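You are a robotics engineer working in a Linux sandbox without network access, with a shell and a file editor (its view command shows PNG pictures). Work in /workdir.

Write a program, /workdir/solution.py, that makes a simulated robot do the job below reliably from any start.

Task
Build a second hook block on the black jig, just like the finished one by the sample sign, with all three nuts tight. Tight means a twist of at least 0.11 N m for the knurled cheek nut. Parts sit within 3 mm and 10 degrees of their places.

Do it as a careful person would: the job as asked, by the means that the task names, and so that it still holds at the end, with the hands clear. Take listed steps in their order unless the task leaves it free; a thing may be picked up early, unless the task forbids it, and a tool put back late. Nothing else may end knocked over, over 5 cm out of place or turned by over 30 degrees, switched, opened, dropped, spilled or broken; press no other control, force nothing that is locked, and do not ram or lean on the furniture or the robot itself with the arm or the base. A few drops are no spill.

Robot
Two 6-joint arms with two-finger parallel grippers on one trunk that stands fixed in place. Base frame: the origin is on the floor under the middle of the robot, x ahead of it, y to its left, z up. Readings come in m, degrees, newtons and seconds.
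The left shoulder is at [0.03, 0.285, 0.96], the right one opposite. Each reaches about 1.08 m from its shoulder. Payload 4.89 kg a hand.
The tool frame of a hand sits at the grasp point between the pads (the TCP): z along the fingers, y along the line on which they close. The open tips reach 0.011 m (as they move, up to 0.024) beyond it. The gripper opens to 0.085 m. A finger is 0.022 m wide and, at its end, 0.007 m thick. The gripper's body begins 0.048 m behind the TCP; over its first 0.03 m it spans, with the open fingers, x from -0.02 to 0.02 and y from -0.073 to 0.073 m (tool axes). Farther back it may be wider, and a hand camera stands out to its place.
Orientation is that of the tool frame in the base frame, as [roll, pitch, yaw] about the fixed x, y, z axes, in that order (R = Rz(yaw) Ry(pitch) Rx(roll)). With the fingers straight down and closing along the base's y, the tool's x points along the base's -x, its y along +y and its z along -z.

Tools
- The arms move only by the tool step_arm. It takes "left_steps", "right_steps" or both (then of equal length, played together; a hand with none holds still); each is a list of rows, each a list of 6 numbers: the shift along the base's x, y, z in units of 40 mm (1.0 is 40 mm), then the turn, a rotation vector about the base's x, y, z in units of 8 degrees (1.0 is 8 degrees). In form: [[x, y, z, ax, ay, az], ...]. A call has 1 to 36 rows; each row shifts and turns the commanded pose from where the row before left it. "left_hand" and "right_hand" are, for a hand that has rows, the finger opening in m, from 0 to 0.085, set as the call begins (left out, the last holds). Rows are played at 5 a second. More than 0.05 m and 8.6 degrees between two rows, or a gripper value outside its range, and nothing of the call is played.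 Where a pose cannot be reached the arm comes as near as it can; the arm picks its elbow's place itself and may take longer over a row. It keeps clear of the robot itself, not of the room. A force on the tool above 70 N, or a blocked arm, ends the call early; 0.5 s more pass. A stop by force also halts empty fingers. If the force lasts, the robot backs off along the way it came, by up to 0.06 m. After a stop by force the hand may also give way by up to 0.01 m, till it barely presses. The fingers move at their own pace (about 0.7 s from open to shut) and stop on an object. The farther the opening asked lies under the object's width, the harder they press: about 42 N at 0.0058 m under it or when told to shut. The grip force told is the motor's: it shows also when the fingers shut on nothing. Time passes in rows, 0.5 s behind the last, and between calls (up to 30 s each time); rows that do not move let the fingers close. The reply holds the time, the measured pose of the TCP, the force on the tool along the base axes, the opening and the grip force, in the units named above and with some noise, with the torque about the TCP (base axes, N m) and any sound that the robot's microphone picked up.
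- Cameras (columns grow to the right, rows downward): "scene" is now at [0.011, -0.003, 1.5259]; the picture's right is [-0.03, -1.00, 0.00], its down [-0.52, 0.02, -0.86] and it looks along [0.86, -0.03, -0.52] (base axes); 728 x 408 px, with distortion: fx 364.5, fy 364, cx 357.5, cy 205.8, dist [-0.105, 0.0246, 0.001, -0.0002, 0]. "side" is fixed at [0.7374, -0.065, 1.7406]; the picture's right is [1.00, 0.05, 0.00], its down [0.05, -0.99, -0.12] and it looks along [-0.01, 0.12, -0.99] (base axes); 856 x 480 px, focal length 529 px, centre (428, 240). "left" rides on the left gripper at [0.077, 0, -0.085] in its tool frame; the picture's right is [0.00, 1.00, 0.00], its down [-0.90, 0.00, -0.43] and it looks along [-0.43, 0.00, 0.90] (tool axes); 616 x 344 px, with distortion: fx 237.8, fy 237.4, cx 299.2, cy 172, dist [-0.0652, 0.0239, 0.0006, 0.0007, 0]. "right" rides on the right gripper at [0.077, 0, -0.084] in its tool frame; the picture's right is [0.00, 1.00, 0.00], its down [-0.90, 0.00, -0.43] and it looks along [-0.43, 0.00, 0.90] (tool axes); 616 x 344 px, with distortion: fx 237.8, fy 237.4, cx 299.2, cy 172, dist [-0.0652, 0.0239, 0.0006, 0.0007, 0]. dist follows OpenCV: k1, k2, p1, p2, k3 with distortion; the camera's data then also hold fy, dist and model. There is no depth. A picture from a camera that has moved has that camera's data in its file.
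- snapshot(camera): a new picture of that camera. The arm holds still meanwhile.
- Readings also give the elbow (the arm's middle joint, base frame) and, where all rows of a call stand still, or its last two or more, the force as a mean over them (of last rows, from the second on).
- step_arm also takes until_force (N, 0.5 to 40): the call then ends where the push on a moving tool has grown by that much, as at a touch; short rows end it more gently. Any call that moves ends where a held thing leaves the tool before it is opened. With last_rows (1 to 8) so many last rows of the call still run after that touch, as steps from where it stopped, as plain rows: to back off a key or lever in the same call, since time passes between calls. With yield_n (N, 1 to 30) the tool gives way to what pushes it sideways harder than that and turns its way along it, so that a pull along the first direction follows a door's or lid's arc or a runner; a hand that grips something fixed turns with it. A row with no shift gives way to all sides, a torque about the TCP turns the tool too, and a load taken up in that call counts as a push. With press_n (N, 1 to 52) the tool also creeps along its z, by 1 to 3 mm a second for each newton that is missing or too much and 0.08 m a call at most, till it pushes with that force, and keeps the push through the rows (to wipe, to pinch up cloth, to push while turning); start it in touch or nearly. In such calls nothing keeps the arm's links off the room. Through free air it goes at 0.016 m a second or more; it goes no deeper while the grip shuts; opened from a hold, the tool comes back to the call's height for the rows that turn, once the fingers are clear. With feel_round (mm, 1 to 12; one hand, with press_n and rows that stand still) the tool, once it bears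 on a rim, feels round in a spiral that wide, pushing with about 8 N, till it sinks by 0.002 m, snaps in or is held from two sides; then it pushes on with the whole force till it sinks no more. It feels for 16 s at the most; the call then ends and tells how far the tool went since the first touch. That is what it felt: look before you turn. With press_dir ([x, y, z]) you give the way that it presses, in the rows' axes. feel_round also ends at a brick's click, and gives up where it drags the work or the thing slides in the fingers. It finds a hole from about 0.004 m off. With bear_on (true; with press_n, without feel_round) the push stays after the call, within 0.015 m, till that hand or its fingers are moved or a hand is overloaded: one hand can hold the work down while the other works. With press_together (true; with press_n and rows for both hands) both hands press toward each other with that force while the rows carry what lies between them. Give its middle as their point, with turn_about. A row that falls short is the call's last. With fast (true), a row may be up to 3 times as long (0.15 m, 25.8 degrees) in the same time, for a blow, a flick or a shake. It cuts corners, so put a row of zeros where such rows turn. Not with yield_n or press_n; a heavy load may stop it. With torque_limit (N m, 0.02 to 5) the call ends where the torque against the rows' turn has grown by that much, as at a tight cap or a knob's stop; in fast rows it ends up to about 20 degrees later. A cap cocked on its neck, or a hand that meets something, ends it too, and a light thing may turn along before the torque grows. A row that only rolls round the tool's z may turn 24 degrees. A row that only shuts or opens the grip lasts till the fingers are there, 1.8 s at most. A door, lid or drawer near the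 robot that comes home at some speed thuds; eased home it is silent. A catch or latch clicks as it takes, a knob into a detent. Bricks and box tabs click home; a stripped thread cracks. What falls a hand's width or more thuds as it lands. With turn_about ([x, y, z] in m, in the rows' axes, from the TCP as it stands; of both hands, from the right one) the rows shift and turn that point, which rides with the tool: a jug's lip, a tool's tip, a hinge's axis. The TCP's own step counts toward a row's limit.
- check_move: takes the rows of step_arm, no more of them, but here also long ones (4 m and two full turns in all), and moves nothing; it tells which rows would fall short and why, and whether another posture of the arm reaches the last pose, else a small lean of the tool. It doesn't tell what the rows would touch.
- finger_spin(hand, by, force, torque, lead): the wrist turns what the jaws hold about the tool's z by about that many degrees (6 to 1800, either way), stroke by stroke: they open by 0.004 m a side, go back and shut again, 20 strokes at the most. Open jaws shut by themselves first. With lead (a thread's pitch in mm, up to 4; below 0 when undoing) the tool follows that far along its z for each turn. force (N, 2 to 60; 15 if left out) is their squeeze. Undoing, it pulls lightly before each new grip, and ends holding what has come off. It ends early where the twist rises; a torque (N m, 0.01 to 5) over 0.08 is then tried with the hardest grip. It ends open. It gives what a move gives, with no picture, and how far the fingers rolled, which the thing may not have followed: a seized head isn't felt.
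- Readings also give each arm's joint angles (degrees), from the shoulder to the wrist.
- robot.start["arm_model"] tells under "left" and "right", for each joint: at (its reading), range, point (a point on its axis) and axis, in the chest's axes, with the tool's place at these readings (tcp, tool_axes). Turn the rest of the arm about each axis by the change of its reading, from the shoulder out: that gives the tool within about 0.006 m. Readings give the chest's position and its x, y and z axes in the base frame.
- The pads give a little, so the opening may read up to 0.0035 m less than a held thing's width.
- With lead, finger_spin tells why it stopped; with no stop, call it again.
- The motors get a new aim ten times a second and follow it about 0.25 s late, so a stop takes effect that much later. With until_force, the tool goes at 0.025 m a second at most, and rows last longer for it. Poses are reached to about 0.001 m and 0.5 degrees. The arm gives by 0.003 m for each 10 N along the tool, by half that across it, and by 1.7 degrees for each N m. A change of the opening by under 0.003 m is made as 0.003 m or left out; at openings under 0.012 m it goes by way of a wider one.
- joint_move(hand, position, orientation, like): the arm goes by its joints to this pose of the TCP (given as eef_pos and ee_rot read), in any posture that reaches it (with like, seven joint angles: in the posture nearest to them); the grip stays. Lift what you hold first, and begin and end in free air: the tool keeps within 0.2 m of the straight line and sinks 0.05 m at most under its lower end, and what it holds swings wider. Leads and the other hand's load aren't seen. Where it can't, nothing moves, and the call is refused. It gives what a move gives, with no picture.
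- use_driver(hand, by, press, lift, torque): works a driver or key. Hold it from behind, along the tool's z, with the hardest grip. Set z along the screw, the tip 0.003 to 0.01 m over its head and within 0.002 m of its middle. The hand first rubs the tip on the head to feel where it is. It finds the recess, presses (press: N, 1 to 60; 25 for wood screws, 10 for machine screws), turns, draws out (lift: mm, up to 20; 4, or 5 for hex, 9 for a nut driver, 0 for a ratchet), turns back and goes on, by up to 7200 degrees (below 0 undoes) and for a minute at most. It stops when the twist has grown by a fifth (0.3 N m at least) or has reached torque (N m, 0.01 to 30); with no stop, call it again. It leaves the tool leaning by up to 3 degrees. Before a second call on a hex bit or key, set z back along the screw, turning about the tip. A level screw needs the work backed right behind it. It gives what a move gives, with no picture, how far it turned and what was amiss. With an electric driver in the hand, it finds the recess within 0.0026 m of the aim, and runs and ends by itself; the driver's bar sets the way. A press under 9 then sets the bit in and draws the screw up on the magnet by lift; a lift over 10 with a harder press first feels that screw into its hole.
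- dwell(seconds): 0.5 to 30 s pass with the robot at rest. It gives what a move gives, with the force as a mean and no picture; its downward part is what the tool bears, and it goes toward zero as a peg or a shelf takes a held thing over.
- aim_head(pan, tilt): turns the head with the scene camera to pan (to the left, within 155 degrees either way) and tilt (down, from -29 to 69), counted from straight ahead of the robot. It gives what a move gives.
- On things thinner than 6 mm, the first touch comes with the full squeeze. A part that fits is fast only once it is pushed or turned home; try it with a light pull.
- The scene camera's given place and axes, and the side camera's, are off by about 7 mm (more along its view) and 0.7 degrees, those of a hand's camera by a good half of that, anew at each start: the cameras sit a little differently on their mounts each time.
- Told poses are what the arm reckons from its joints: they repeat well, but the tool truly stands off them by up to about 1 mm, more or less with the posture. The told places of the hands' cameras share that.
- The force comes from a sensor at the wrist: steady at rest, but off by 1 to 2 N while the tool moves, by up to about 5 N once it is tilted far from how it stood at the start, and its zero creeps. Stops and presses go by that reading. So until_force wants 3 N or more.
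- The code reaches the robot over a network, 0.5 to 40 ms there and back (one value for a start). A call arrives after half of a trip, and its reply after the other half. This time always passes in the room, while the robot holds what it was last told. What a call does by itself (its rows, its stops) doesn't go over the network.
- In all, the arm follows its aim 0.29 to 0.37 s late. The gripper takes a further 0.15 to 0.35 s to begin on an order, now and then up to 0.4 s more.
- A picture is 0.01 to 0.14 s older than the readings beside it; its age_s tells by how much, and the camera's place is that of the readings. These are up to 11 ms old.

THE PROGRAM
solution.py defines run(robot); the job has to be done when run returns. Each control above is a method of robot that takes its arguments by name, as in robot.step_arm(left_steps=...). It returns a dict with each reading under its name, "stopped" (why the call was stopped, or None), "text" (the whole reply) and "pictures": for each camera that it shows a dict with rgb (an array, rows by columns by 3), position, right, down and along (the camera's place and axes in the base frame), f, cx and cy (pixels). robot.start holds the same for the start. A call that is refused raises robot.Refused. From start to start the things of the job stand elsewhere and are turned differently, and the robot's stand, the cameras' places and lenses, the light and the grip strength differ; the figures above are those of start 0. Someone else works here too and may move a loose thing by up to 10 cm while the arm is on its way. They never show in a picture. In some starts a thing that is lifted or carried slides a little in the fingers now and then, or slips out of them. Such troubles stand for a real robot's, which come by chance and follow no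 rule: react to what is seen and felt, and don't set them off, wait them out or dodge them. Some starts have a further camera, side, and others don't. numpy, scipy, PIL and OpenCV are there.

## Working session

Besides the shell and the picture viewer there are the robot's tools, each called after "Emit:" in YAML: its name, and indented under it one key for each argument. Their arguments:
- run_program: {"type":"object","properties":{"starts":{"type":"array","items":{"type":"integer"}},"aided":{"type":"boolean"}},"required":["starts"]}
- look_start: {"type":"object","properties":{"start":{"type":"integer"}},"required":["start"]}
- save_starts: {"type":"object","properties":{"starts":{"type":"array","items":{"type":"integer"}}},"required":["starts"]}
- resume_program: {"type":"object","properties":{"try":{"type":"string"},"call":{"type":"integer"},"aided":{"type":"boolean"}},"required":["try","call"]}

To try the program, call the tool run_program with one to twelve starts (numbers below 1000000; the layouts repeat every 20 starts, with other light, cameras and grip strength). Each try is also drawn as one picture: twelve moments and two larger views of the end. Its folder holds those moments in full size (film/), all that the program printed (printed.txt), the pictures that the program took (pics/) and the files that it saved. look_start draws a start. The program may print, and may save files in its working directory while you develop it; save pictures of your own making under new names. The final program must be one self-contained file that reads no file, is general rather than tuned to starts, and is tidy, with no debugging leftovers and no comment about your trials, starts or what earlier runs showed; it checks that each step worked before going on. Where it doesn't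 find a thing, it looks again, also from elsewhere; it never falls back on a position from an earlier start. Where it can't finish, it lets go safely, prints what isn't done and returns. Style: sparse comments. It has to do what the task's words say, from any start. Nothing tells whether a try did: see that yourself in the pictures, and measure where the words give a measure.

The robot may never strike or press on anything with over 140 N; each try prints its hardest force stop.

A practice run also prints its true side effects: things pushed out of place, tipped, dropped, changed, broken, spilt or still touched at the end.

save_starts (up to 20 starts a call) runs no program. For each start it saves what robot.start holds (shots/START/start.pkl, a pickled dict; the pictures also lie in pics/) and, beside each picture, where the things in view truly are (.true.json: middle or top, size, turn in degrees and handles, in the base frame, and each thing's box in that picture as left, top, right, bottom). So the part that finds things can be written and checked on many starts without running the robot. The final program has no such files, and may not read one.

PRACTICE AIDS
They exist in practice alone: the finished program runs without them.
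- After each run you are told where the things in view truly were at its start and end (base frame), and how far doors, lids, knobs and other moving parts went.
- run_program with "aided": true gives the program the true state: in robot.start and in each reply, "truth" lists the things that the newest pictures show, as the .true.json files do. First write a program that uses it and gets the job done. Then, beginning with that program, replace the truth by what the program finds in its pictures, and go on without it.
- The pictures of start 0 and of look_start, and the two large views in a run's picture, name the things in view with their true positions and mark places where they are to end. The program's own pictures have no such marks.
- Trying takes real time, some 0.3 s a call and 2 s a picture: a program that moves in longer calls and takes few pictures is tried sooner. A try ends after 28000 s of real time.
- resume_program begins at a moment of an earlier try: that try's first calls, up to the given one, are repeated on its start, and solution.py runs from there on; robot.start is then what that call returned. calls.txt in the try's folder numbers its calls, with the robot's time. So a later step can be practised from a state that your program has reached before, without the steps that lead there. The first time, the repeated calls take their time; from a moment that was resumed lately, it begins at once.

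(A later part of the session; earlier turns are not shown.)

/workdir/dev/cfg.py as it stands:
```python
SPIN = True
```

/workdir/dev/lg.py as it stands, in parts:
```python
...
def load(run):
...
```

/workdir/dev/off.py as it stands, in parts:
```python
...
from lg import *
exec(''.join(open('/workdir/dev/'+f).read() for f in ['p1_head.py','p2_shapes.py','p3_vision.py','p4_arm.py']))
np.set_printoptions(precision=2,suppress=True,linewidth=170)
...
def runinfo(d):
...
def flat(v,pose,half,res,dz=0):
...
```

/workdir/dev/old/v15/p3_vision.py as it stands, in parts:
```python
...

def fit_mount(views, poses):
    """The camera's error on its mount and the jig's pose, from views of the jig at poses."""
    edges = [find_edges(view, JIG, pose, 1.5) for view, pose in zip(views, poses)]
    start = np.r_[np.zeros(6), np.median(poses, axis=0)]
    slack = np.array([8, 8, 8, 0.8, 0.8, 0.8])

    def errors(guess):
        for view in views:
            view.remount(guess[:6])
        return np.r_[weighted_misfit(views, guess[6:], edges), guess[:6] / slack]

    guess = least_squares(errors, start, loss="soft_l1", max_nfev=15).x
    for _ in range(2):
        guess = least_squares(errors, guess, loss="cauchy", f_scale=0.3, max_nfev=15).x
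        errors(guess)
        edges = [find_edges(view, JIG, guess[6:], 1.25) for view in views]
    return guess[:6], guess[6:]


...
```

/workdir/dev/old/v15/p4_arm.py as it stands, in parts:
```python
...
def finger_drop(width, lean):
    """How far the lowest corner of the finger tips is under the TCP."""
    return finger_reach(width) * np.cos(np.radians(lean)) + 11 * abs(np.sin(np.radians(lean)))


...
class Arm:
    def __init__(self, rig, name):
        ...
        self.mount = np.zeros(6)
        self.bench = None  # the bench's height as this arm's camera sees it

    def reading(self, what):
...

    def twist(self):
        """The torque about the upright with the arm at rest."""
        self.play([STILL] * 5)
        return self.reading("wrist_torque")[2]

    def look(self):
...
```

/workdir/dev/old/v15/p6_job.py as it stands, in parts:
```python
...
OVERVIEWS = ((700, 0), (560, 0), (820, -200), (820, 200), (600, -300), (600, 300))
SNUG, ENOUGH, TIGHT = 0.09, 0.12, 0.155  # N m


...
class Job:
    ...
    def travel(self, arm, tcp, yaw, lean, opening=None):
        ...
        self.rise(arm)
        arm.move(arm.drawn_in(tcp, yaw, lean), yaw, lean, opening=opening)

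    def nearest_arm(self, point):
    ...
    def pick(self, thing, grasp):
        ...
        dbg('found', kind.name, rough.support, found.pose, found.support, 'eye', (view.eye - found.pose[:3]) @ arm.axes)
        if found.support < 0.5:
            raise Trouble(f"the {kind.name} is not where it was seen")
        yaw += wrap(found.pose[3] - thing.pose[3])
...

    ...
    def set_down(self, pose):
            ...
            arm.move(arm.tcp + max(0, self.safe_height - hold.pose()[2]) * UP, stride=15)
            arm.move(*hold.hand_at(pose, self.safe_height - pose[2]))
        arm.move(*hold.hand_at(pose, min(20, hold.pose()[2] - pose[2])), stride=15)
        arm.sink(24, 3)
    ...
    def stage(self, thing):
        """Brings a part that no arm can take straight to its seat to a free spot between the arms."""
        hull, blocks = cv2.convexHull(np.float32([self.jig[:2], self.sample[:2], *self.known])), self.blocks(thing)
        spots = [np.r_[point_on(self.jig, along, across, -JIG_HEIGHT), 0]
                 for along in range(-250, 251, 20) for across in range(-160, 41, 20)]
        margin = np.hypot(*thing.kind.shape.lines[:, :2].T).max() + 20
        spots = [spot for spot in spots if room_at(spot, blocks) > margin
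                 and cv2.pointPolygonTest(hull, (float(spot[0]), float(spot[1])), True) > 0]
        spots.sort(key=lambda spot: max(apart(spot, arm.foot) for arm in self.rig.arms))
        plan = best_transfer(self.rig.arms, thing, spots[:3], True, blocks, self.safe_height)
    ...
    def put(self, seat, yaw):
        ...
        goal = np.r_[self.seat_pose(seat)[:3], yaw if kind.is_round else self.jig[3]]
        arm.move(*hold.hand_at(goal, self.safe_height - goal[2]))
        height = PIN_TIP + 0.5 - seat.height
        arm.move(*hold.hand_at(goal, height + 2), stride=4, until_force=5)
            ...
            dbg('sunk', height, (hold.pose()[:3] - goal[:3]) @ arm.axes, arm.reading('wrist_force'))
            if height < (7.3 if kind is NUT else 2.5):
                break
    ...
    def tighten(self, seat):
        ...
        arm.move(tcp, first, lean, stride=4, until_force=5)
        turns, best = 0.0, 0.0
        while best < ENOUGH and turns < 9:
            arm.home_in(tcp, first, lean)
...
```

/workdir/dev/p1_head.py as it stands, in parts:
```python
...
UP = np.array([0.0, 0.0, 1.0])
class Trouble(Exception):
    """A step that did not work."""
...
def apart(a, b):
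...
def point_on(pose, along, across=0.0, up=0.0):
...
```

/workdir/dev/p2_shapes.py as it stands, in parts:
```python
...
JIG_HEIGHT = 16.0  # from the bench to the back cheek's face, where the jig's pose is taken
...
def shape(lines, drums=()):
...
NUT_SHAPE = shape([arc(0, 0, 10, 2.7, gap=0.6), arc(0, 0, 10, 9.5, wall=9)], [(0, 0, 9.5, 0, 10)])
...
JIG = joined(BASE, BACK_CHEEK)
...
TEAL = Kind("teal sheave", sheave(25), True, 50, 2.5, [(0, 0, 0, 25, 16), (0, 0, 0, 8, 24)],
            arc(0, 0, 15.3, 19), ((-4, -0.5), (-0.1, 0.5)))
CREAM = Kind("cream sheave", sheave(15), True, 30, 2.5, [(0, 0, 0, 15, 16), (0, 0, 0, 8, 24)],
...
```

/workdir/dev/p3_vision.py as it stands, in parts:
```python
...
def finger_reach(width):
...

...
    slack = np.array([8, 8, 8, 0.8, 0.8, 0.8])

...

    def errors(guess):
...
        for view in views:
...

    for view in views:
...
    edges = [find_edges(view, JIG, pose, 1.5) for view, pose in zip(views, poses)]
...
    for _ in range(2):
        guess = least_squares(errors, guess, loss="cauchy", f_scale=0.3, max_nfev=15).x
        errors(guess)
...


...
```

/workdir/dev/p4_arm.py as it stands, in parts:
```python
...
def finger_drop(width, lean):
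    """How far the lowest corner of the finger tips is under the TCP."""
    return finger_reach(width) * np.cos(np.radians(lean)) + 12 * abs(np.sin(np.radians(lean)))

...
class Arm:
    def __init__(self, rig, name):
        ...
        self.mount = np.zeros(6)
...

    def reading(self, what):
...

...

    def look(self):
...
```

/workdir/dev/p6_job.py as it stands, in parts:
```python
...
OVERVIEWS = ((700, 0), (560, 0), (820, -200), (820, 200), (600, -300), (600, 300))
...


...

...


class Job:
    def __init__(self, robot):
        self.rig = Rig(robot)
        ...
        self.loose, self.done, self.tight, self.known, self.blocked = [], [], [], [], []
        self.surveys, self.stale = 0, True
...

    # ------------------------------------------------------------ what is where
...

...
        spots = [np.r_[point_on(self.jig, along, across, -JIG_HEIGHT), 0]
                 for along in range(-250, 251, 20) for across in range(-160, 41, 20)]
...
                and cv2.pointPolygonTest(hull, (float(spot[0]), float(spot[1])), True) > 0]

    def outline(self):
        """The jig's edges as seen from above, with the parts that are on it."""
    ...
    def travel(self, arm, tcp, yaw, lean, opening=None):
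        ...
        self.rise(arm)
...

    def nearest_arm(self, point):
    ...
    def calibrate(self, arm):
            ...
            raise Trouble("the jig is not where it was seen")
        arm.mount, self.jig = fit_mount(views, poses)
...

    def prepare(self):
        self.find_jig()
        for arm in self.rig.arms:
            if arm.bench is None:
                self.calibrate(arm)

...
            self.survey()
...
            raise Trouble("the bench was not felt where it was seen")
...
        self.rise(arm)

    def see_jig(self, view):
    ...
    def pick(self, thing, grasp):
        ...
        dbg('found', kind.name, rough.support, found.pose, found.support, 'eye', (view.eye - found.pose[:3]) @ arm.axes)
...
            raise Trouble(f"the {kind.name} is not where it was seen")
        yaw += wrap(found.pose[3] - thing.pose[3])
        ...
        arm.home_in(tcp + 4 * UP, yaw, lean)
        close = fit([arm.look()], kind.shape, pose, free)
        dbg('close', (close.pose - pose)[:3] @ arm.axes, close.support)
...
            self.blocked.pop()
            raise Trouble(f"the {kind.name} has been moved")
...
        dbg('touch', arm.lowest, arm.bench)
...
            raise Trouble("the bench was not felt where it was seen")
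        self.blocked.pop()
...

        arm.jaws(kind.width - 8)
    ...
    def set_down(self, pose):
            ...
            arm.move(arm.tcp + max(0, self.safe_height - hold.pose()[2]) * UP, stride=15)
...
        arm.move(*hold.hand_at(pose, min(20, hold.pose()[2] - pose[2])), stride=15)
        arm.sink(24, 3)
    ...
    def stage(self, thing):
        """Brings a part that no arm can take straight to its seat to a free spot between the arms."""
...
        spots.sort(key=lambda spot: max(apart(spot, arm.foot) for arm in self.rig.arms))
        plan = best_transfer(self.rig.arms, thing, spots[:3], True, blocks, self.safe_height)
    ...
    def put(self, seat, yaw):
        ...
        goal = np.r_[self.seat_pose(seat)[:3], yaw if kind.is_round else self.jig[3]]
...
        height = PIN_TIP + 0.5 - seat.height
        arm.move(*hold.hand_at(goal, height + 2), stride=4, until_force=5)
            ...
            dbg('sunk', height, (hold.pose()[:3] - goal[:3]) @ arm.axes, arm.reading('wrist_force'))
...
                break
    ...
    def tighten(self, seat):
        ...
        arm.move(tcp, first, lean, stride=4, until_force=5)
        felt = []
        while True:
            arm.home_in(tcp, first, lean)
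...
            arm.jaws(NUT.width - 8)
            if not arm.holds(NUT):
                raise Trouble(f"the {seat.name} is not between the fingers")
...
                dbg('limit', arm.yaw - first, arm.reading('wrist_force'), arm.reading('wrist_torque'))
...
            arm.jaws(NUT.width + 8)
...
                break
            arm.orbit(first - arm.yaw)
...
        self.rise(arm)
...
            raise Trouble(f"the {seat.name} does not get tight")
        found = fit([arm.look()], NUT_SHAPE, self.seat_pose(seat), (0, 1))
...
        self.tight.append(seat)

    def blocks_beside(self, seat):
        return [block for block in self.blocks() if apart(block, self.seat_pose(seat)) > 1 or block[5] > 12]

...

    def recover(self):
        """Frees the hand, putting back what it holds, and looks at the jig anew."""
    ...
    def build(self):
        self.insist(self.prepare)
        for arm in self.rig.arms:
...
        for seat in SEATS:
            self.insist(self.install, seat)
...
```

```bash
cd /workdir/dev; mkdir -p old/v15; cp p*.py old/v15/; python3 - <<'E'
import re
def sub(f,a,b):
    s=open(f).read(); assert s.count(a)==1,(f,a,s.count(a)); open(f,'w').write(s.replace(a,b))

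# ---- vision: mount fit with a felt height
sub('p3_vision.py','''def fit_mount(views, poses):
    """The camera's error on its mount and the jig's pose, from views of the jig at poses."""
    edges = [find_edges(view, JIG, pose, 1.5) for view, pose in zip(views, poses)]
    start = np.r_[np.zeros(6), np.median(poses, axis=0)]
    slack = np.array([8, 8, 8, 0.8, 0.8, 0.8])

    def errors(guess):
        for view in views:
            view.remount(guess[:6])
        return np.r_[weighted_misfit(views, guess[6:], edges), guess[:6] / slack]

    guess = least_squares(errors, start, loss="soft_l1", max_nfev=15).x
    for _ in range(2):
        guess = least_squares(errors, guess, loss="cauchy", f_scale=0.3, max_nfev=15).x
        errors(guess)
        edges = [find_edges(view, JIG, guess[6:], 1.25) for view in views]
    return guess[:6], guess[6:]
''','''def fit_mount(views, poses, height=None):
    """The camera's error on its mount and the jig's pose, from views that show the jig at poses."""
    slack = np.array([8, 8, 8, 0.8, 0.8, 0.8])

    def split(guess):
        return guess[:6], np.r_[guess[6:8], guess[8] if height is None else height, guess[9]]

    def errors(guess):
        mount, pose = split(guess)
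        for view in views:
            view.remount(mount)
        return np.r_[weighted_misfit(views, pose, edges), mount / slack]

    for view in views:
        view.remount(np.zeros(6))
    edges = [find_edges(view, JIG, pose, 1.5) for view, pose in zip(views, poses)]
    guess = least_squares(errors, np.r_[np.zeros(6), np.median(poses, axis=0)], loss="soft_l1", max_nfev=15).x
    for _ in range(2):
        guess = least_squares(errors, guess, loss="cauchy", f_scale=0.3, max_nfev=15).x
        errors(guess)
        edges = [find_edges(view, JIG, split(guess)[1], 1.25) for view in views]
    return split(guess)
''')

# ---- arm
sub('p4_arm.py','''        self.bench = None  # the bench's height as this arm's camera sees it
''','''        self.bench = None  # the bench's height as this arm sees or feels it
        self.sightings = None  # views of the bare jig, and its pose in each
''')
sub('p4_arm.py','+ 11 * abs(np.sin(np.radians(lean)))','+ 12 * abs(np.sin(np.radians(lean)))')
sub('p4_arm.py','''    def twist(self):
        """The torque about the upright with the arm at rest."""
        self.play([STILL] * 5)
        return self.reading("wrist_torque")[2]
''','''    def twist(self, count):
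        """The torque about the upright with the arm at rest, as a mean of so many readings."""
        readings = [self.reading("wrist_torque")[2]]
        while len(readings) < count:
            self.play([STILL])
            readings.append(self.reading("wrist_torque")[2])
        return np.mean(readings)
''')

f='p6_job.py'
sub(f,'''SNUG, ENOUGH, TIGHT = 0.09, 0.12, 0.155  # N m
''','''CARRYING = 18.0  # a row's length with a part in the fingers
RUN_DOWN, LONGEST_RUN = 2070.0, 2800.0  # a nut's turn till it nears the cheek, and at most
SNUG, ENOUGH, TIGHT = 0.08, 0.12, 0.15  # N m
''')
sub(f,'''        self.surveys, self.stale = 0, True
''','''        self.surveys, self.stale = 0, True
        self.turns = {seat.name: 0.0 for seat in SEATS}
''')
sub(f,'''        arm.move(arm.drawn_in(tcp, yaw, lean), yaw, lean, opening=opening)
''','''        arm.move(arm.drawn_in(tcp, yaw, lean), yaw, lean, CARRYING if self.hold else 40, opening=opening)
''')
sub(f,'''        arm.mount, self.jig = fit_mount(views, poses)
        arm.bench = self.bench
        dbg('mount', arm.name, arm.mount, self.jig)

    def prepare(self):
        self.find_jig()
        for arm in self.rig.arms:
            if arm.bench is None:
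                self.calibrate(arm)
''','''        arm.mount, self.jig = fit_mount(views, poses)
        arm.bench, arm.sightings = self.bench, (views, poses)
        dbg('seen mount', arm.name, arm.mount, self.jig)

    def prepare(self):
        self.find_jig()
        for arm in self.rig.arms:
            if arm.bench is None:
                self.calibrate(arm)

    def feel_bench(self, arm):
        """Touches a free spot of the bench, which settles the camera's place along the fingers."""
        if self.stale:
            self.survey()
        spots = [(apart(spot, self.jig) + 10 * max(0, arm.posture(spot[:3] + 90 * UP, 180)[0] - 770), spot)
                 for spot in self.free_spots(36, self.blocks())]
        if not spots:
            raise Trouble("no free spot of the bench was seen")
        spot = min(spots, key=lambda pair: pair[0])[1]
        yaw, tcp = arm.swing(spot) + 180, np.r_[spot[:2], arm.bench + finger_reach(20)]
        self.travel(arm, tcp + (self.safe_height - self.bench) * UP, yaw, 0, opening=20)
        arm.move(tcp + 7 * UP, stride=5, until_force=5)
        if not arm.sink(16, 3, 1) or abs(arm.lowest - arm.bench) > 5.5:
            raise Trouble("the bench was not felt where it was seen")
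        arm.bench = arm.lowest
        arm.mount, jig = fit_mount(*arm.sightings, arm.bench + JIG_HEIGHT)
        self.jig[2] = jig[2]
        dbg('mount', arm.name, arm.mount, jig, 'at', spot)
        self.rise(arm)
''')
sub(f,'''    def outline(self):''','''    def free_spots(self, margin, blocks):
        """Places on the bench, amid the things seen so far, that have margin of room round them."""
        hull = cv2.convexHull(np.float32([self.jig[:2], self.sample[:2], *self.known]))
        spots = [np.r_[point_on(self.jig, along, across, -JIG_HEIGHT), 0]
                 for along in range(-250, 251, 20) for across in range(-160, 41, 20)]
        return [spot for spot in spots if room_at(spot, blocks) > margin
                and cv2.pointPolygonTest(hull, (float(spot[0]), float(spot[1])), True) > 0]

    def outline(self):''')
sub(f,'''        hull, blocks = cv2.convexHull(np.float32([self.jig[:2], self.sample[:2], *self.known])), self.blocks(thing)
        spots = [np.r_[point_on(self.jig, along, across, -JIG_HEIGHT), 0]
                 for along in range(-250, 251, 20) for across in range(-160, 41, 20)]
        margin = np.hypot(*thing.kind.shape.lines[:, :2].T).max() + 20
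        spots = [spot for spot in spots if room_at(spot, blocks) > margin
                 and cv2.pointPolygonTest(hull, (float(spot[0]), float(spot[1])), True) > 0]
''','''        blocks = self.blocks(thing)
        spots = self.free_spots(np.hypot(*thing.kind.shape.lines[:, :2].T).max() + 20, blocks)
''')
sub(f,'''        if found.support < 0.5:
            raise Trouble(f"the {kind.name} is not where it was seen")''','''        if found.support < 0.38 or not view.shows(kind, found.pose):
            raise Trouble(f"the {kind.name} is not where it was seen")''')
sub(f,'''        close = fit([arm.look()], kind.shape, pose, free)
        dbg('close', (close.pose - pose)[:3] @ arm.axes, close.support)
        if close.support < 0.35 or apart(close.pose, pose) > 2.5:
            self.blocked.pop()
            raise Trouble(f"the {kind.name} has been moved")
        if not arm.sink(16, 3, 1) or abs(arm.lowest - arm.bench) > 4:
            raise Trouble("the bench was not felt where it was seen")
        self.blocked.pop()
        dbg('touch', arm.lowest, arm.bench)
        arm.move(np.r_[arm.tcp[:2], tcp[2] + arm.lowest - arm.bench])
''','''        close = fit([arm.look()], kind.shape, pose, free)
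        dbg('close', (close.pose - pose)[:3] @ arm.axes, close.support)
        if close.support < 0.33 or apart(close.pose, pose) > 4:
            self.blocked.pop()
            raise Trouble(f"the {kind.name} has been moved")
        touched = arm.sink(16, 3, 1)
        felt = arm.lowest - arm.bench
        dbg('touch', arm.lowest, arm.bench)
        # A sheave's rim is high enough to be taken with a finger standing on something flat.
        if not touched or not -3 < felt < (9 if kind in (TEAL, CREAM) else 3):
            raise Trouble("the bench was not felt where it was seen")
        self.blocked.pop()
        arm.move(np.r_[arm.tcp[:2], max(tcp[2] + felt * (felt < 3), arm.tcp[2] + 0.7)])
''')
sub(f,'''            arm.move(*hold.hand_at(pose, self.safe_height - pose[2]))
        arm.move(*hold.hand_at(pose, min''','''            arm.move(*hold.hand_at(pose, self.safe_height - pose[2]), stride=CARRYING)
        arm.move(*hold.hand_at(pose, min''')
sub(f,'''        arm.move(*hold.hand_at(goal, self.safe_height - goal[2]))
        height =''','''        arm.move(*hold.hand_at(goal, self.safe_height - goal[2]), stride=CARRYING)
        # A nut stops on the thread's start; a part well down its pin slides the rest by itself.
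        near = 7.3 if kind is NUT else np.clip(16 - seat.height, 2.5, 6)
        height =''')
sub(f,'''            if height < (7.3 if kind is NUT else 2.5):''','''            if height < near:''')
s=open(f).read()
a=s.index("        turns, best = 0.0, 0.0\n"); b=s.index("    def blocks_beside")
s=s[:a]+'''        felt = []
        while True:
            arm.home_in(tcp, first, lean)
            running = self.turns[seat.name] < RUN_DOWN
            zero = arm.twist(1 if running else 4)
            arm.jaws(NUT.width - 8)
            if not arm.holds(NUT):
                raise Trouble(f"the {seat.name} is not between the fingers")
            dbg('stroke', self.turns[seat.name], arm.width, arm.reading('grip_force'), arm.reading('wrist_force'), zero, arm.tcp - centre)
            if not running:
                self.snug_up(arm, last, zero, felt)
            elif arm.orbit(max(last - first, self.turns[seat.name] - RUN_DOWN - 2), torque_limit=SNUG + 0.02):
                dbg('limit', arm.yaw - first, arm.reading('wrist_force'), arm.reading('wrist_torque'))
                self.turns[seat.name] = RUN_DOWN
            self.turns[seat.name] += first - arm.yaw
            arm.jaws(NUT.width + 8)
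            if is_spent(felt) or self.turns[seat.name] > LONGEST_RUN:
                break
            arm.orbit(first - arm.yaw)
        dbg('zero after', arm.twist(3))
        self.rise(arm)
        if max(felt, default=0) < ENOUGH:
            raise Trouble(f"the {seat.name} does not get tight")
        found = fit([arm.look()], NUT_SHAPE, self.seat_pose(seat), (0, 1))
        dbg('tight', seat.name, max(felt), self.turns[seat.name], (found.pose - self.seat_pose(seat))[:3] @ arm.axes, found.support)
        print(seat.name, round(max(felt), 3), round(self.turns[seat.name]))  # dbg
        self.tight.append(seat)

'''+s[b:]
a=s.index("    def snug_up"); b=s.index("    def recover")
s=s[:a]+'''    def snug_up(self, arm, last, zero, felt):
        """Turns on in small steps, noting the twist after each, till the stroke or the nut is done."""
        while arm.yaw > last + 3 and not is_spent(felt):
            arm.orbit(-min(4 if max(felt[-4:], default=0) > SNUG / 2 else 12, arm.yaw - last))
            felt.append(arm.twist(2 if arm.twist(1) - zero > ENOUGH - 0.02 else 1) - zero)
        dbg('snug', np.array(felt) * 10, arm.reading('wrist_force'), arm.tcp)

'''+s[b:]
s=s.replace('''class Job:
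''','''def is_spent(felt):
    """Whether the twists felt show a tight nut, or fingers that only slip round it."""
    snug = np.flatnonzero(np.array(felt) > SNUG)
    return len(snug) > 0 and (felt[-1] >= TIGHT or len(felt) - snug[0] > 18)


class Job:
''')
s=s.replace('''        self.insist(self.prepare)
''','''        self.insist(self.prepare)
        for arm in self.rig.arms:
            self.insist(self.feel_bench, arm)
''')
open(f,'w').write(s)
E
./build.sh p5_plan.py p6_job.py cfg.py; cd ..; python3 -c "import solution"; cat > /tmp/fm.py <<'E'
import sys; sys.path.insert(0,'/workdir/dev')
from off import *
for st in (20,21):
  d=f'/workdir/runs/015_start{st}'; log=load(d); L,M=runinfo(d)
  cal=[(int(re.match(r'\[(\d+)',l)[1]), json.loads(re.findall(r'\[[^\[\]]*,[^\[\]]*\]',l)[1])) for l in L if ' cal ' in l]
  for k in (0,5):
    vs=[view(log,i) for i,p in cal[k:k+5]]; ps=[np.array(p) for i,p in cal[k:k+5]]
    print(st,vs[0].cam,*fit_mount(vs,ps)); print('   fixed',*fit_mount(vs,ps,775.7))
E
python3 /tmp/fm.py
```

```text
20 left [ 0.11 -2.28  8.17  0.06  0.15  0.06] [880.09 -67.21 772.86 269.9 ]
   fixed [ 0.51 -0.68  5.92  0.16  0.05  0.04] [879.92 -67.06 775.7  269.98]
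20 right [ 4.06 -2.85 -1.68 -0.47  0.62 -0.96] [879.67 -66.14 775.91 270.44]
   fixed [ 4.04 -2.93 -1.52 -0.47  0.62 -0.95] [879.68 -66.14 775.7  270.43]
21 left [-0.8  -2.88 -1.31 -0.02  0.21 -0.03] [930.05 -16.37 773.95 269.95]
   fixed [-0.34 -1.7  -2.66  0.08  0.12 -0.04] [929.95 -16.18 775.7  269.99]
21 right [3.38 4.05 4.54 0.27 0.16 0.21] [930.72 -16.13 774.78 269.85]
   fixed [3.34 4.66 3.8  0.33 0.18 0.21] [930.65 -16.15 775.7  269.86]
```

Emit:
run_program:
  starts: [40,41,42,43,44,47,53,58]

```text
start 40: the program ran to its end; ended at 996 s after 483 calls; force stops 0; side effects: none; picture: runs/016_start40/film.png
truly, at the start (base frame, m): small cream sheave middle [0.853, 0.284, 0.772], turned -164.0 degrees; large teal sheave middle [0.905, 0.078, 0.772], turned 29.0 degrees; hook spacer middle [0.801, 0.146, 0.764], turned -151.0 degrees; red hook middle [0.733, 0.145, 0.764], turned 73.0 degrees; hook spacer middle [0.822, 0.185, 0.764], turned -27.0 degrees; front cheek middle [0.784, -0.004, 0.77], turned -73.0 degrees; knurled cheek nut middle [0.874, -0.188, 0.765], turned -73.0 degrees; knurled cheek nut middle [0.769, -0.205, 0.765], turned 35.0 degrees; knurled cheek nut middle [0.76, -0.282, 0.765], turned -33.0 degrees
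truly, at the end (base frame, m): small cream sheave middle [0.881, -0.019, 0.788], turned 166.0 degrees; large teal sheave middle [0.88, -0.064, 0.788], turned -1.0 degrees; hook spacer middle [0.879, -0.118, 0.78], turned 176.0 degrees; red hook middle [0.878, -0.139, 0.788], turned -92.0 degrees; hook spacer middle [0.879, -0.119, 0.796], turned 17.0 degrees; front cheek middle [0.88, -0.066, 0.801], turned -91.0 degrees; knurled cheek nut middle [0.881, -0.019, 0.807], turned 123.0 degrees; knurled cheek nut middle [0.88, -0.065, 0.808], turned 33.0 degrees; knurled cheek nut middle [0.879, -0.119, 0.807], turned -162.0 degrees
truly, parts that move: zero button slides from 0 (shut) to 3 (open) mm: -0 at the start, -0 to -0 on the way, -0 at the end; tachometer spindle turns from 0 (shut) to 360 (open) degrees: -0 at the start, -0 to -0 on the way, -0 at the end; tachometer pointer turns from 0 (shut) to 270 (open) degrees: 0 at the start, 0 to 0 on the way, 0 at the end; kitchen scale tare button slides from 0 (shut) to 2 (open) mm: -0 at the start, -0 to -0 on the way, -0 at the end; electric motor reversing lever turns from 0 (shut) to 28 (open) degrees: 0 at the start, 0 to 0 on the way, 0 at the end; outer terminal nut turns from 0 (shut) to 360 (open) degrees: -0 at the start, -0 to -0 on the way, -0 at the end; inner terminal nut turns from 0 (shut) to 360 (open) degrees: -0 at the start, -0 to -0 on the way, -0 at the end
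[13] the jig is not where it was seen
[26] the jig is not where it was seen
middle nut 0.28 2164
hook end nut 0.248 2399
wide end nut 0.162 2280
The hook block is built and its three nuts are tight.
cpu 57.0

start 41: the program ran to its end; ended at 988 s after 522 calls; force stops 0; side effects: none; picture: runs/016_start41/film.png
truly, at the start (base frame, m): small cream sheave middle [0.802, 0.266, 0.772], turned 156.0 degrees; large teal sheave middle [0.942, 0.249, 0.772], turned -145.0 degrees; hook spacer middle [0.764, 0.067, 0.764], turned 101.0 degrees; red hook middle [0.768, 0.201, 0.764], turned 91.0 degrees; hook spacer middle [0.882, 0.147, 0.764], turned -32.0 degrees; front cheek middle [0.848, 0.024, 0.77], turned -82.0 degrees; knurled cheek nut middle [0.778, -0.071, 0.765], turned -93.0 degrees; knurled cheek nut middle [0.864, -0.112, 0.765], turned 128.0 degrees; knurled cheek nut middle [0.816, -0.309, 0.765], turned -43.0 degrees
truly, at the end (base frame, m): small cream sheave middle [0.93, 0.031, 0.789], turned 125.0 degrees; large teal sheave middle [0.93, -0.015, 0.79], turned 169.0 degrees; hook spacer middle [0.764, 0.067, 0.764], turned 101.0 degrees; red hook middle [0.934, -0.089, 0.791], turned -79.0 degrees; hook spacer middle [0.929, -0.069, 0.784], turned -60.0 degrees; front cheek middle [0.848, 0.024, 0.77], turned -82.0 degrees; knurled cheek nut middle [0.778, -0.071, 0.765], turned -93.0 degrees; knurled cheek nut middle [0.864, -0.112, 0.765], turned 128.0 degrees; knurled cheek nut middle [0.816, -0.309, 0.765], turned -43.0 degrees
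truly, parts that move: zero button slides from 0 (shut) to 3 (open) mm: -0 at the start, -0 to -0 on the way, -0 at the end; tachometer spindle turns from 0 (shut) to 360 (open) degrees: -0 at the start, -0 to -0 on the way, -0 at the end; tachometer pointer turns from 0 (shut) to 270 (open) degrees: 0 at the start, 0 to 0 on the way, 0 at the end; kitchen scale tare button slides from 0 (shut) to 2 (open) mm: -0 at the start, -0 to -0 on the way, -0 at the end; smooth black clockwork motor winding square turns from 0 (shut) to -360 (open) degrees: 0 at the start, 0 to 0 on the way, 0 at the end; electric motor reversing lever turns from 0 (shut) to 28 (open) degrees: 0 at the start, 0 to 0 on the way, 0 at the end; outer terminal nut turns from 0 (shut) to 360 (open) degrees: -0 at the start, -0 to -0 on the way, -0 at the end; smooth black motor reversing lever turns from 0 (shut) to -20 (open) degrees: 0 at the start, 0 to 0 on the way, 0 at the end
[74] the teal sheave is not where it was seen
[121] the bench was not felt where it was seen
[149] the bench was not felt where it was seen
[219] the arm fell short
[258] the arm fell short
[292] the hook was not found
[373] the bench was not felt where it was seen
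[402] the bench was not felt where it was seen
[432] the bench was not felt where it was seen
[461] the bench was not felt where it was seen
[489] the bench was not felt where it was seen
[519] the bench was not felt where it was seen
Not finished: the bench was not felt where it was seen; upper spacer not fitted; front cheek not fitted; middle nut not fitted; hook end nut not fitted; wide end nut not fitted
cpu 196.9

start 42: the program ran to its end; ended at 903 s after 485 calls; force stops 0; side effects: none; picture: runs/016_start42/film.png
truly, at the start (base frame, m): small cream sheave middle [0.864, 0.047, 0.772], turned -130.0 degrees; large teal sheave middle [0.93, 0.08, 0.772], turned -91.0 degrees; hook spacer middle [0.95, 0.184, 0.764], turned 36.0 degrees; red hook middle [0.873, 0.143, 0.764], turned -19.0 degrees; hook spacer middle [0.94, 0.24, 0.764], turned -100.0 degrees; front cheek middle [0.743, 0.079, 0.77], turned -114.0 degrees; knurled cheek nut middle [0.646, -0.015, 0.765], turned 73.0 degrees; knurled cheek nut middle [0.676, -0.151, 0.765], turned -152.0 degrees; knurled cheek nut middle [0.55, -0.063, 0.765], turned -163.0 degrees; finished hook block middle [0.563, -0.222, 0.779], turned -135.0 degrees; sample sign middle [0.615, -0.269, 0.773], turned -135.0 degrees; kitchen scale tare button middle [0.597, -0.37, 0.779], slid to -0.0 (shut 0.0, open 0.002); broken mainspring middle [0.709, -0.254, 0.764], turned -135.0 degrees; kitchen scale middle [0.697, -0.392, 0.769], turned -135.0 degrees; zero button middle [0.817, -0.244, 0.783], slid to -0.0 (shut 0.0, open 0.003); pinned back cheek middle [0.752, -0.068, 0.793], turned -135.0 degrees
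truly, at the end (base frame, m): small cream sheave middle [0.787, -0.034, 0.788], turned -116.0 degrees; large teal sheave middle [0.754, -0.066, 0.788], turned -62.0 degrees; hook spacer middle [0.715, -0.103, 0.796], turned 79.0 degrees; red hook middle [0.7, -0.118, 0.788], turned -136.0 degrees; hook spacer middle [0.715, -0.104, 0.78], turned -102.0 degrees; front cheek middle [0.753, -0.067, 0.801], turned -136.0 degrees; knurled cheek nut middle [0.715, -0.104, 0.807], turned 28.0 degrees; knurled cheek nut middle [0.787, -0.034, 0.808], turned -174.0 degrees; knurled cheek nut middle [0.754, -0.066, 0.808], turned -164.0 degrees; kitchen scale tare button middle [0.597, -0.37, 0.779], slid to -0.0 (shut 0.0, open 0.002); finished hook block middle [0.563, -0.222, 0.779], turned -135.0 degrees; sample sign middle [0.615, -0.269, 0.773], turned -135.0 degrees; kitchen scale middle [0.697, -0.392, 0.769], turned -135.0 degrees; broken mainspring middle [0.709, -0.254, 0.764], turned -135.0 degrees
truly, parts that move: kitchen scale tare button slides from 0 (shut) to 2 (open) mm: -0 at the start, -0 to -0 on the way, -0 at the end; zero button slides from 0 (shut) to 3 (open) mm: -0 at the start, -0 to -0 on the way, -0 at the end; tachometer spindle turns from 0 (shut) to 360 (open) degrees: -0 at the start, -0 to -0 on the way, -0 at the end; tachometer pointer turns from 0 (shut) to 270 (open) degrees: 0 at the start, 0 to 0 on the way, 0 at the end; smooth black clockwork motor winding square turns from 0 (shut) to -360 (open) degrees: 0 at the start, 0 to 0 on the way, 0 at the end
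middle nut 0.173 2164
[265] stopped in row 7 (right hand): the held thing left the tool; the comma
hook end nut 0.13 2256
wide end nut 0.155 2152
The hook block is built and its three nuts are tight.
cpu 45.3

start 43: the program ran to its end; ended at 855 s after 466 calls; force stops 0; side effects: none; picture: runs/016_start43/film.png
truly, at the start (base frame, m): small cream sheave middle [0.872, -0.021, 0.772], turned -159.0 degrees; large teal sheave middle [0.944, 0.036, 0.772], turned -136.0 degrees; hook spacer middle [0.849, 0.1, 0.764], turned 176.0 degrees; red hook middle [0.752, 0.084, 0.764], turned 22.0 degrees; hook spacer middle [0.862, 0.044, 0.764], turned -72.0 degrees; front cheek middle [0.755, -0.008, 0.77], turned -130.0 degrees; knurled cheek nut middle [0.532, -0.144, 0.765], turned 141.0 degrees; knurled cheek nut middle [0.569, -0.199, 0.765], turned 138.0 degrees; knurled cheek nut middle [0.447, -0.258, 0.765], turned 124.0 degrees; kitchen scale tare button middle [0.597, -0.441, 0.779], slid to -0.0 (shut 0.0, open 0.002); kitchen scale middle [0.697, -0.463, 0.769], turned -135.0 degrees; sample sign middle [0.615, -0.339, 0.773], turned -135.0 degrees; broken mainspring middle [0.709, -0.325, 0.764], turned -135.0 degrees; finished hook block middle [0.563, -0.293, 0.779], turned -135.0 degrees; zero button middle [0.817, -0.315, 0.783], slid to -0.0 (shut 0.0, open 0.003); hand tachometer middle [0.834, -0.304, 0.772], turned 33.0 degrees
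truly, at the end (base frame, m): small cream sheave middle [0.787, -0.105, 0.788], turned -160.0 degrees; large teal sheave middle [0.754, -0.138, 0.788], turned -106.0 degrees; hook spacer middle [0.716, -0.175, 0.78], turned 145.0 degrees; red hook middle [0.701, -0.19, 0.788], turned -135.0 degrees; hook spacer middle [0.716, -0.175, 0.796], turned -12.0 degrees; front cheek middle [0.754, -0.139, 0.801], turned -135.0 degrees; knurled cheek nut middle [0.755, -0.137, 0.808], turned 141.0 degrees; knurled cheek nut middle [0.787, -0.105, 0.807], turned 1.0 degrees; knurled cheek nut middle [0.716, -0.175, 0.807], turned 1.0 degrees; kitchen scale tare button middle [0.597, -0.441, 0.779], slid to -0.0 (shut 0.0, open 0.002); finished hook block middle [0.563, -0.293, 0.779], turned -135.0 degrees; sample sign middle [0.615, -0.339, 0.773], turned -135.0 degrees; kitchen scale middle [0.697, -0.463, 0.769], turned -135.0 degrees; broken mainspring middle [0.709, -0.325, 0.764], turned -135.0 degrees
truly, parts that move: kitchen scale tare button slides from 0 (shut) to 2 (open) mm: -0 at the start, -0 to -0 on the way, -0 at the end; zero button slides from 0 (shut) to 3 (open) mm: -0 at the start, -0 to -0 on the way, -0 at the end; tachometer spindle turns from 0 (shut) to 360 (open) degrees: -0 at the start, -0 to -0 on the way, -0 at the end; tachometer pointer turns from 0 (shut) to 270 (open) degrees: 0 at the start, 0 to 0 on the way, 0 at the end
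middle nut 0.202 2164
hook end nut 0.175 2415
[343] the nut has slid in the fingers
[346] stopped in row 16 (right hand): the held thing left the tool; the comm
wide end nut 0.163 2304
The hook block is built and its three nuts are tight.
cpu 44.8

start 44: the program ran to its end; ended at 902 s after 532 calls; force stops 0; side effects: none; picture: runs/016_start44/film.png
truly, at the start (base frame, m): small cream sheave middle [0.646, 0.134, 0.772], turned -58.0 degrees; large teal sheave middle [0.811, 0.083, 0.772], turned 150.0 degrees; hook spacer middle [0.769, 0.009, 0.764], turned 123.0 degrees; red hook middle [0.841, 0.189, 0.764], turned -101.0 degrees; hook spacer middle [0.866, 0.132, 0.764], turned 5.0 degrees; front cheek middle [0.63, 0.028, 0.77], turned -134.0 degrees; knurled cheek nut middle [0.542, -0.06, 0.765], turned -112.0 degrees; knurled cheek nut middle [0.437, -0.082, 0.765], turned 133.0 degrees; knurled cheek nut middle [0.393, -0.208, 0.765], turned -141.0 degrees; broken mainspring middle [0.639, -0.254, 0.764], turned -135.0 degrees; sample sign middle [0.545, -0.269, 0.773], turned -135.0 degrees; finished hook block middle [0.492, -0.222, 0.779], turned -135.0 degrees; zero button middle [0.746, -0.244, 0.783], slid to -0.0 (shut 0.0, open 0.003); kitchen scale tare button middle [0.526, -0.37, 0.779], slid to -0.0 (shut 0.0, open 0.002); hand tachometer middle [0.763, -0.233, 0.772], turned 33.0 degrees; kitchen scale middle [0.626, -0.392, 0.769], turned -135.0 degrees
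truly, at the end (base frame, m): small cream sheave middle [0.716, -0.034, 0.788], turned -45.0 degrees; large teal sheave middle [0.683, -0.066, 0.788], turned 179.0 degrees; hook spacer middle [0.644, -0.103, 0.78], turned 122.0 degrees; red hook middle [0.63, -0.119, 0.788], turned -135.0 degrees; hook spacer middle [0.644, -0.104, 0.796], turned 51.0 degrees; front cheek middle [0.682, -0.068, 0.801], turned -136.0 degrees; knurled cheek nut middle [0.683, -0.066, 0.808], turned -109.0 degrees; knurled cheek nut middle [0.437, -0.082, 0.765], turned 133.0 degrees; knurled cheek nut middle [0.645, -0.104, 0.807], turned -151.0 degrees; kitchen scale tare button middle [0.526, -0.37, 0.779], slid to -0.0 (shut 0.0, open 0.002); sample sign middle [0.545, -0.269, 0.773], turned -135.0 degrees; finished hook block middle [0.492, -0.222, 0.779], turned -135.0 degrees; kitchen scale middle [0.626, -0.392, 0.769], turned -135.0 degrees; broken mainspring middle [0.639, -0.254, 0.764], turned -135.0 degrees; zero button middle [0.746, -0.244, 0.783], slid to -0.0 (shut 0.0, open 0.003); hand tachometer middle [0.763, -0.233, 0.772], turned 33.0 degrees
truly, parts that move: zero button slides from 0 (shut) to 3 (open) mm: -0 at the start, -0 to -0 on the way, -0 at the end; kitchen scale tare button slides from 0 (shut) to 2 (open) mm: -0 at the start, -0 to -0 on the way, -0 at the end; tachometer spindle turns from 0 (shut) to 360 (open) degrees: -0 at the start, -0 to -0 on the way, -0 at the end; tachometer pointer turns from 0 (shut) to 270 (open) degrees: 0 at the start, 0 to 0 on the way, 0 at the end
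middle nut 0.155 2192
[350] the hook end nut does not get tight
[390] the hook end nut does not get tight
[424] the hook end nut does not get tight
[458] the hook end nut does not get tight
[493] the hook end nut does not get tight
[530] the hook end nut does not get tight
Not finished: the hook end nut does not get tight; wide end nut not fitted; hook end nut not tight
cpu 40.9

start 47: the program ran to its end; ended at 1218 s after 711 calls; force stops 0; side effects: none; picture: runs/016_start47/film.png
truly, at the start (base frame, m): small cream sheave middle [0.87, 0.385, 0.772], turned 70.0 degrees; large teal sheave middle [0.846, 0.225, 0.772], turned 28.0 degrees; hook spacer middle [0.883, 0.326, 0.764], turned -146.0 degrees; red hook middle [0.734, 0.299, 0.764], turned 140.0 degrees; hook spacer middle [0.828, 0.308, 0.764], turned -156.0 degrees; front cheek middle [0.638, 0.234, 0.77], turned -131.0 degrees; knurled cheek nut middle [0.638, 0.152, 0.765], turned -165.0 degrees; knurled cheek nut middle [0.589, 0.078, 0.765], turned -81.0 degrees; knurled cheek nut middle [0.408, -0.031, 0.765], turned 170.0 degrees; sample sign middle [0.58, -0.092, 0.773], turned -135.0 degrees; kitchen scale tare button middle [0.561, -0.194, 0.779], slid to -0.0 (shut 0.0, open 0.002); broken mainspring middle [0.674, -0.077, 0.764], turned -135.0 degrees; finished hook block middle [0.528, -0.045, 0.779], turned -135.0 degrees; kitchen scale middle [0.661, -0.216, 0.769], turned -135.0 degrees; zero button middle [0.782, -0.067, 0.783], slid to -0.0 (shut 0.0, open 0.003); hand tachometer middle [0.798, -0.056, 0.772], turned 33.0 degrees
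truly, at the end (base frame, m): small cream sheave middle [0.751, 0.142, 0.788], turned 69.0 degrees; large teal sheave middle [0.718, 0.11, 0.788], turned 42.0 degrees; hook spacer middle [0.679, 0.073, 0.796], turned -118.0 degrees; red hook middle [0.664, 0.058, 0.788], turned -136.0 degrees; hook spacer middle [0.679, 0.072, 0.78], turned -157.0 degrees; front cheek middle [0.717, 0.109, 0.801], turned -136.0 degrees; knurled cheek nut middle [0.718, 0.11, 0.807], turned 73.0 degrees; knurled cheek nut middle [0.679, 0.073, 0.807], turned -130.0 degrees; knurled cheek nut middle [0.751, 0.142, 0.808], turned -176.0 degrees; kitchen scale tare button middle [0.561, -0.194, 0.779], slid to -0.0 (shut 0.0, open 0.002); cheek rest middle [0.635, 0.231, 0.764], turned -131.0 degrees; kitchen scale middle [0.661, -0.216, 0.769], turned -135.0 degrees; sample sign middle [0.58, -0.092, 0.773], turned -135.0 degrees; finished hook block middle [0.528, -0.045, 0.779], turned -135.0 degrees
truly, parts that move: kitchen scale tare button slides from 0 (shut) to 2 (open) mm: -0 at the start, -0 to -0 on the way, -0 at the end; zero button slides from 0 (shut) to 3 (open) mm: -0 at the start, -0 to -0 on the way, -0 at the end; tachometer spindle turns from 0 (shut) to 360 (open) degrees: -0 at the start, -0 to -0 on the way, -0 at the end; tachometer pointer turns from 0 (shut) to 270 (open) degrees: 0 at the start, 0 to 0 on the way, 0 at the end; smooth black clockwork motor winding square turns from 0 (shut) to -360 (open) degrees: 0 at the start, 0 to 0 on the way, 0 at the end; smooth black clockwork motor drive shaft turns from 0 (shut) to 360 (open) degrees: 0 at the start, 0 to 0 on the way, 0 at the end; outer terminal nut turns from 0 (shut) to 360 (open) degrees: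 -0 at the start, -0 to -0 on the way, -0 at the end; electric motor reversing lever turns from 0 (shut) to 28 (open) degrees: 0 at the start, 0 to 0 on the way, 0 at the end
middle nut 0.138 2352
[380] the hook end nut does not get tight
[420] the hook end nut does not get tight
[460] the hook end nut does not get tight
[505] the hook end nut does not get tight
[548] the hook end nut does not get tight
hook end nut 0.132 2711
wide end nut 0.148 2220
The hook block is built and its three nuts are tight.
cpu 51.7

start 53: the program ran to its end; ended at 1080 s after 640 calls; force stops 0; side effects: none; picture: runs/016_start53/film.png
truly, at the start (base frame, m): small cream sheave middle [0.853, 0.217, 0.772], turned -10.0 degrees; large teal sheave middle [0.807, 0.295, 0.772], turned -26.0 degrees; hook spacer middle [0.715, 0.191, 0.764], turned -117.0 degrees; red hook middle [0.67, 0.399, 0.764], turned -44.0 degrees; hook spacer middle [0.755, 0.159, 0.764], turned 13.0 degrees; front cheek middle [0.743, 0.048, 0.77], turned -93.0 degrees; knurled cheek nut middle [0.684, 0.118, 0.765], turned -36.0 degrees; knurled cheek nut middle [0.751, -0.05, 0.765], turned 12.0 degrees; knurled cheek nut middle [0.689, -0.175, 0.765], turned 96.0 degrees; finished hook block middle [0.805, -0.159, 0.779], turned -90.0 degrees; cheek rest middle [0.743, 0.044, 0.764], turned -93.0 degrees; sample sign middle [0.875, -0.155, 0.773], turned -90.0 degrees; pinned back cheek middle [0.83, 0.084, 0.793], turned -90.0 degrees; iron assembly jig middle [0.83, 0.084, 0.769], turned -90.0 degrees; broken mainspring middle [0.931, -0.078, 0.764], turned -90.0 degrees; kitchen scale tare button middle [0.934, -0.24, 0.779], slid to -0.0 (shut 0.0, open 0.002)
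truly, at the end (base frame, m): small cream sheave middle [0.831, 0.133, 0.788], turned -12.0 degrees; large teal sheave middle [0.83, 0.086, 0.788], turned -88.0 degrees; hook spacer middle [0.829, 0.033, 0.78], turned -125.0 degrees; red hook middle [0.829, 0.012, 0.788], turned -89.0 degrees; hook spacer middle [0.829, 0.033, 0.796], turned -62.0 degrees; front cheek middle [0.83, 0.085, 0.801], turned -91.0 degrees; knurled cheek nut middle [0.83, 0.087, 0.808], turned -36.0 degrees; knurled cheek nut middle [0.829, 0.033, 0.807], turned -35.0 degrees; knurled cheek nut middle [0.831, 0.133, 0.808], turned 117.0 degrees
truly, parts that move: kitchen scale tare button slides from 0 (shut) to 2 (open) mm: -0 at the start, -0 to -0 on the way, -0 at the end; zero button slides from 0 (shut) to 3 (open) mm: -0 at the start, -0 to -0 on the way, -0 at the end; tachometer spindle turns from 0 (shut) to 360 (open) degrees: -0 at the start, -0 to -0 on the way, -0 at the end; tachometer pointer turns from 0 (shut) to 270 (open) degrees: 0 at the start, 0 to 0 on the way, 0 at the end; smooth black clockwork motor winding square turns from 0 (shut) to -360 (open) degrees: 0 at the start, 0 to 0 on the way, 0 at the end; smooth black clockwork motor drive shaft turns from 0 (shut) to 360 (open) degrees: 0 at the start, 0 to 0 on the way, 0 at the end; smooth black motor brake lever turns from 0 (shut) to -22 (open) degrees: 0 at the start, 0 to 0 on the way, 0 at the end; electric motor reversing lever turns from 0 (shut) to 28 (open) degrees: 0 at the start, 0 to 0 on the way, 0 at the end
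middle nut 0.148 2216
[376] the hook end nut does not get tight
[417] the hook end nut does not get tight
[455] the hook end nut does not get tight
[500] the hook end nut does not get tight
hook end nut 0.12 2603
wide end nut 0.152 2160
The hook block is built and its three nuts are tight.
cpu 50.5

start 58: the program ran to its end; ended at 835 s after 459 calls; force stops 0; side effects: none; picture: runs/016_start58/film.png
truly, at the start (base frame, m): small cream sheave middle [0.863, 0.02, 0.772], turned -155.0 degrees; large teal sheave middle [0.996, 0.045, 0.772], turned 122.0 degrees; hook spacer middle [0.923, 0.055, 0.764], turned -116.0 degrees; red hook middle [0.808, 0.085, 0.764], turned 111.0 degrees; hook spacer middle [0.874, -0.039, 0.764], turned -87.0 degrees; front cheek middle [0.711, -0.028, 0.77], turned -125.0 degrees; knurled cheek nut middle [0.638, -0.016, 0.765], turned -13.0 degrees; knurled cheek nut middle [0.58, -0.114, 0.765], turned -86.0 degrees; knurled cheek nut middle [0.573, -0.17, 0.765], turned -92.0 degrees; finished hook block middle [0.598, -0.257, 0.779], turned -135.0 degrees; sample sign middle [0.651, -0.304, 0.773], turned -135.0 degrees; kitchen scale tare button middle [0.632, -0.406, 0.779], slid to -0.0 (shut 0.0, open 0.002); broken mainspring middle [0.745, -0.289, 0.764], turned -135.0 degrees; kitchen scale middle [0.732, -0.428, 0.769], turned -135.0 degrees; cheek rest middle [0.709, -0.031, 0.764], turned -125.0 degrees; zero button middle [0.852, -0.279, 0.783], slid to -0.0 (shut 0.0, open 0.003)
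truly, at the end (base frame, m): small cream sheave middle [0.823, -0.069, 0.788], turned -171.0 degrees; large teal sheave middle [0.79, -0.101, 0.788], turned 108.0 degrees; hook spacer middle [0.751, -0.139, 0.796], turned -56.0 degrees; red hook middle [0.736, -0.154, 0.788], turned -135.0 degrees; hook spacer middle [0.751, -0.139, 0.78], turned -102.0 degrees; front cheek middle [0.789, -0.103, 0.801], turned -136.0 degrees; knurled cheek nut middle [0.823, -0.069, 0.807], turned -129.0 degrees; knurled cheek nut middle [0.751, -0.139, 0.807], turned 153.0 degrees; knurled cheek nut middle [0.79, -0.101, 0.808], turned -92.0 degrees; kitchen scale tare button middle [0.632, -0.406, 0.779], slid to -0.0 (shut 0.0, open 0.002); finished hook block middle [0.598, -0.257, 0.779], turned -135.0 degrees; sample sign middle [0.651, -0.304, 0.773], turned -135.0 degrees; kitchen scale middle [0.732, -0.428, 0.769], turned -135.0 degrees; broken mainspring middle [0.745, -0.289, 0.764], turned -135.0 degrees
truly, parts that move: kitchen scale tare button slides from 0 (shut) to 2 (open) mm: -0 at the start, -0 to -0 on the way, -0 at the end; zero button slides from 0 (shut) to 3 (open) mm: -0 at the start, -0 to -0 on the way, -0 at the end; tachometer spindle turns from 0 (shut) to 360 (open) degrees: -0 at the start, -0 to -0 on the way, -0 at the end; tachometer pointer turns from 0 (shut) to 270 (open) degrees: 0 at the start, 0 to 0 on the way, 0 at the end; smooth black clockwork motor winding square turns from 0 (shut) to -360 (open) degrees: 0 at the start, 0 to 0 on the way, 0 at the end
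[94] the teal sheave has been moved
middle nut 0.165 2172
hook end nut 0.155 2423
wide end nut 0.172 2300
The hook block is built and its three nuts are tight.
cpu 54.6
```

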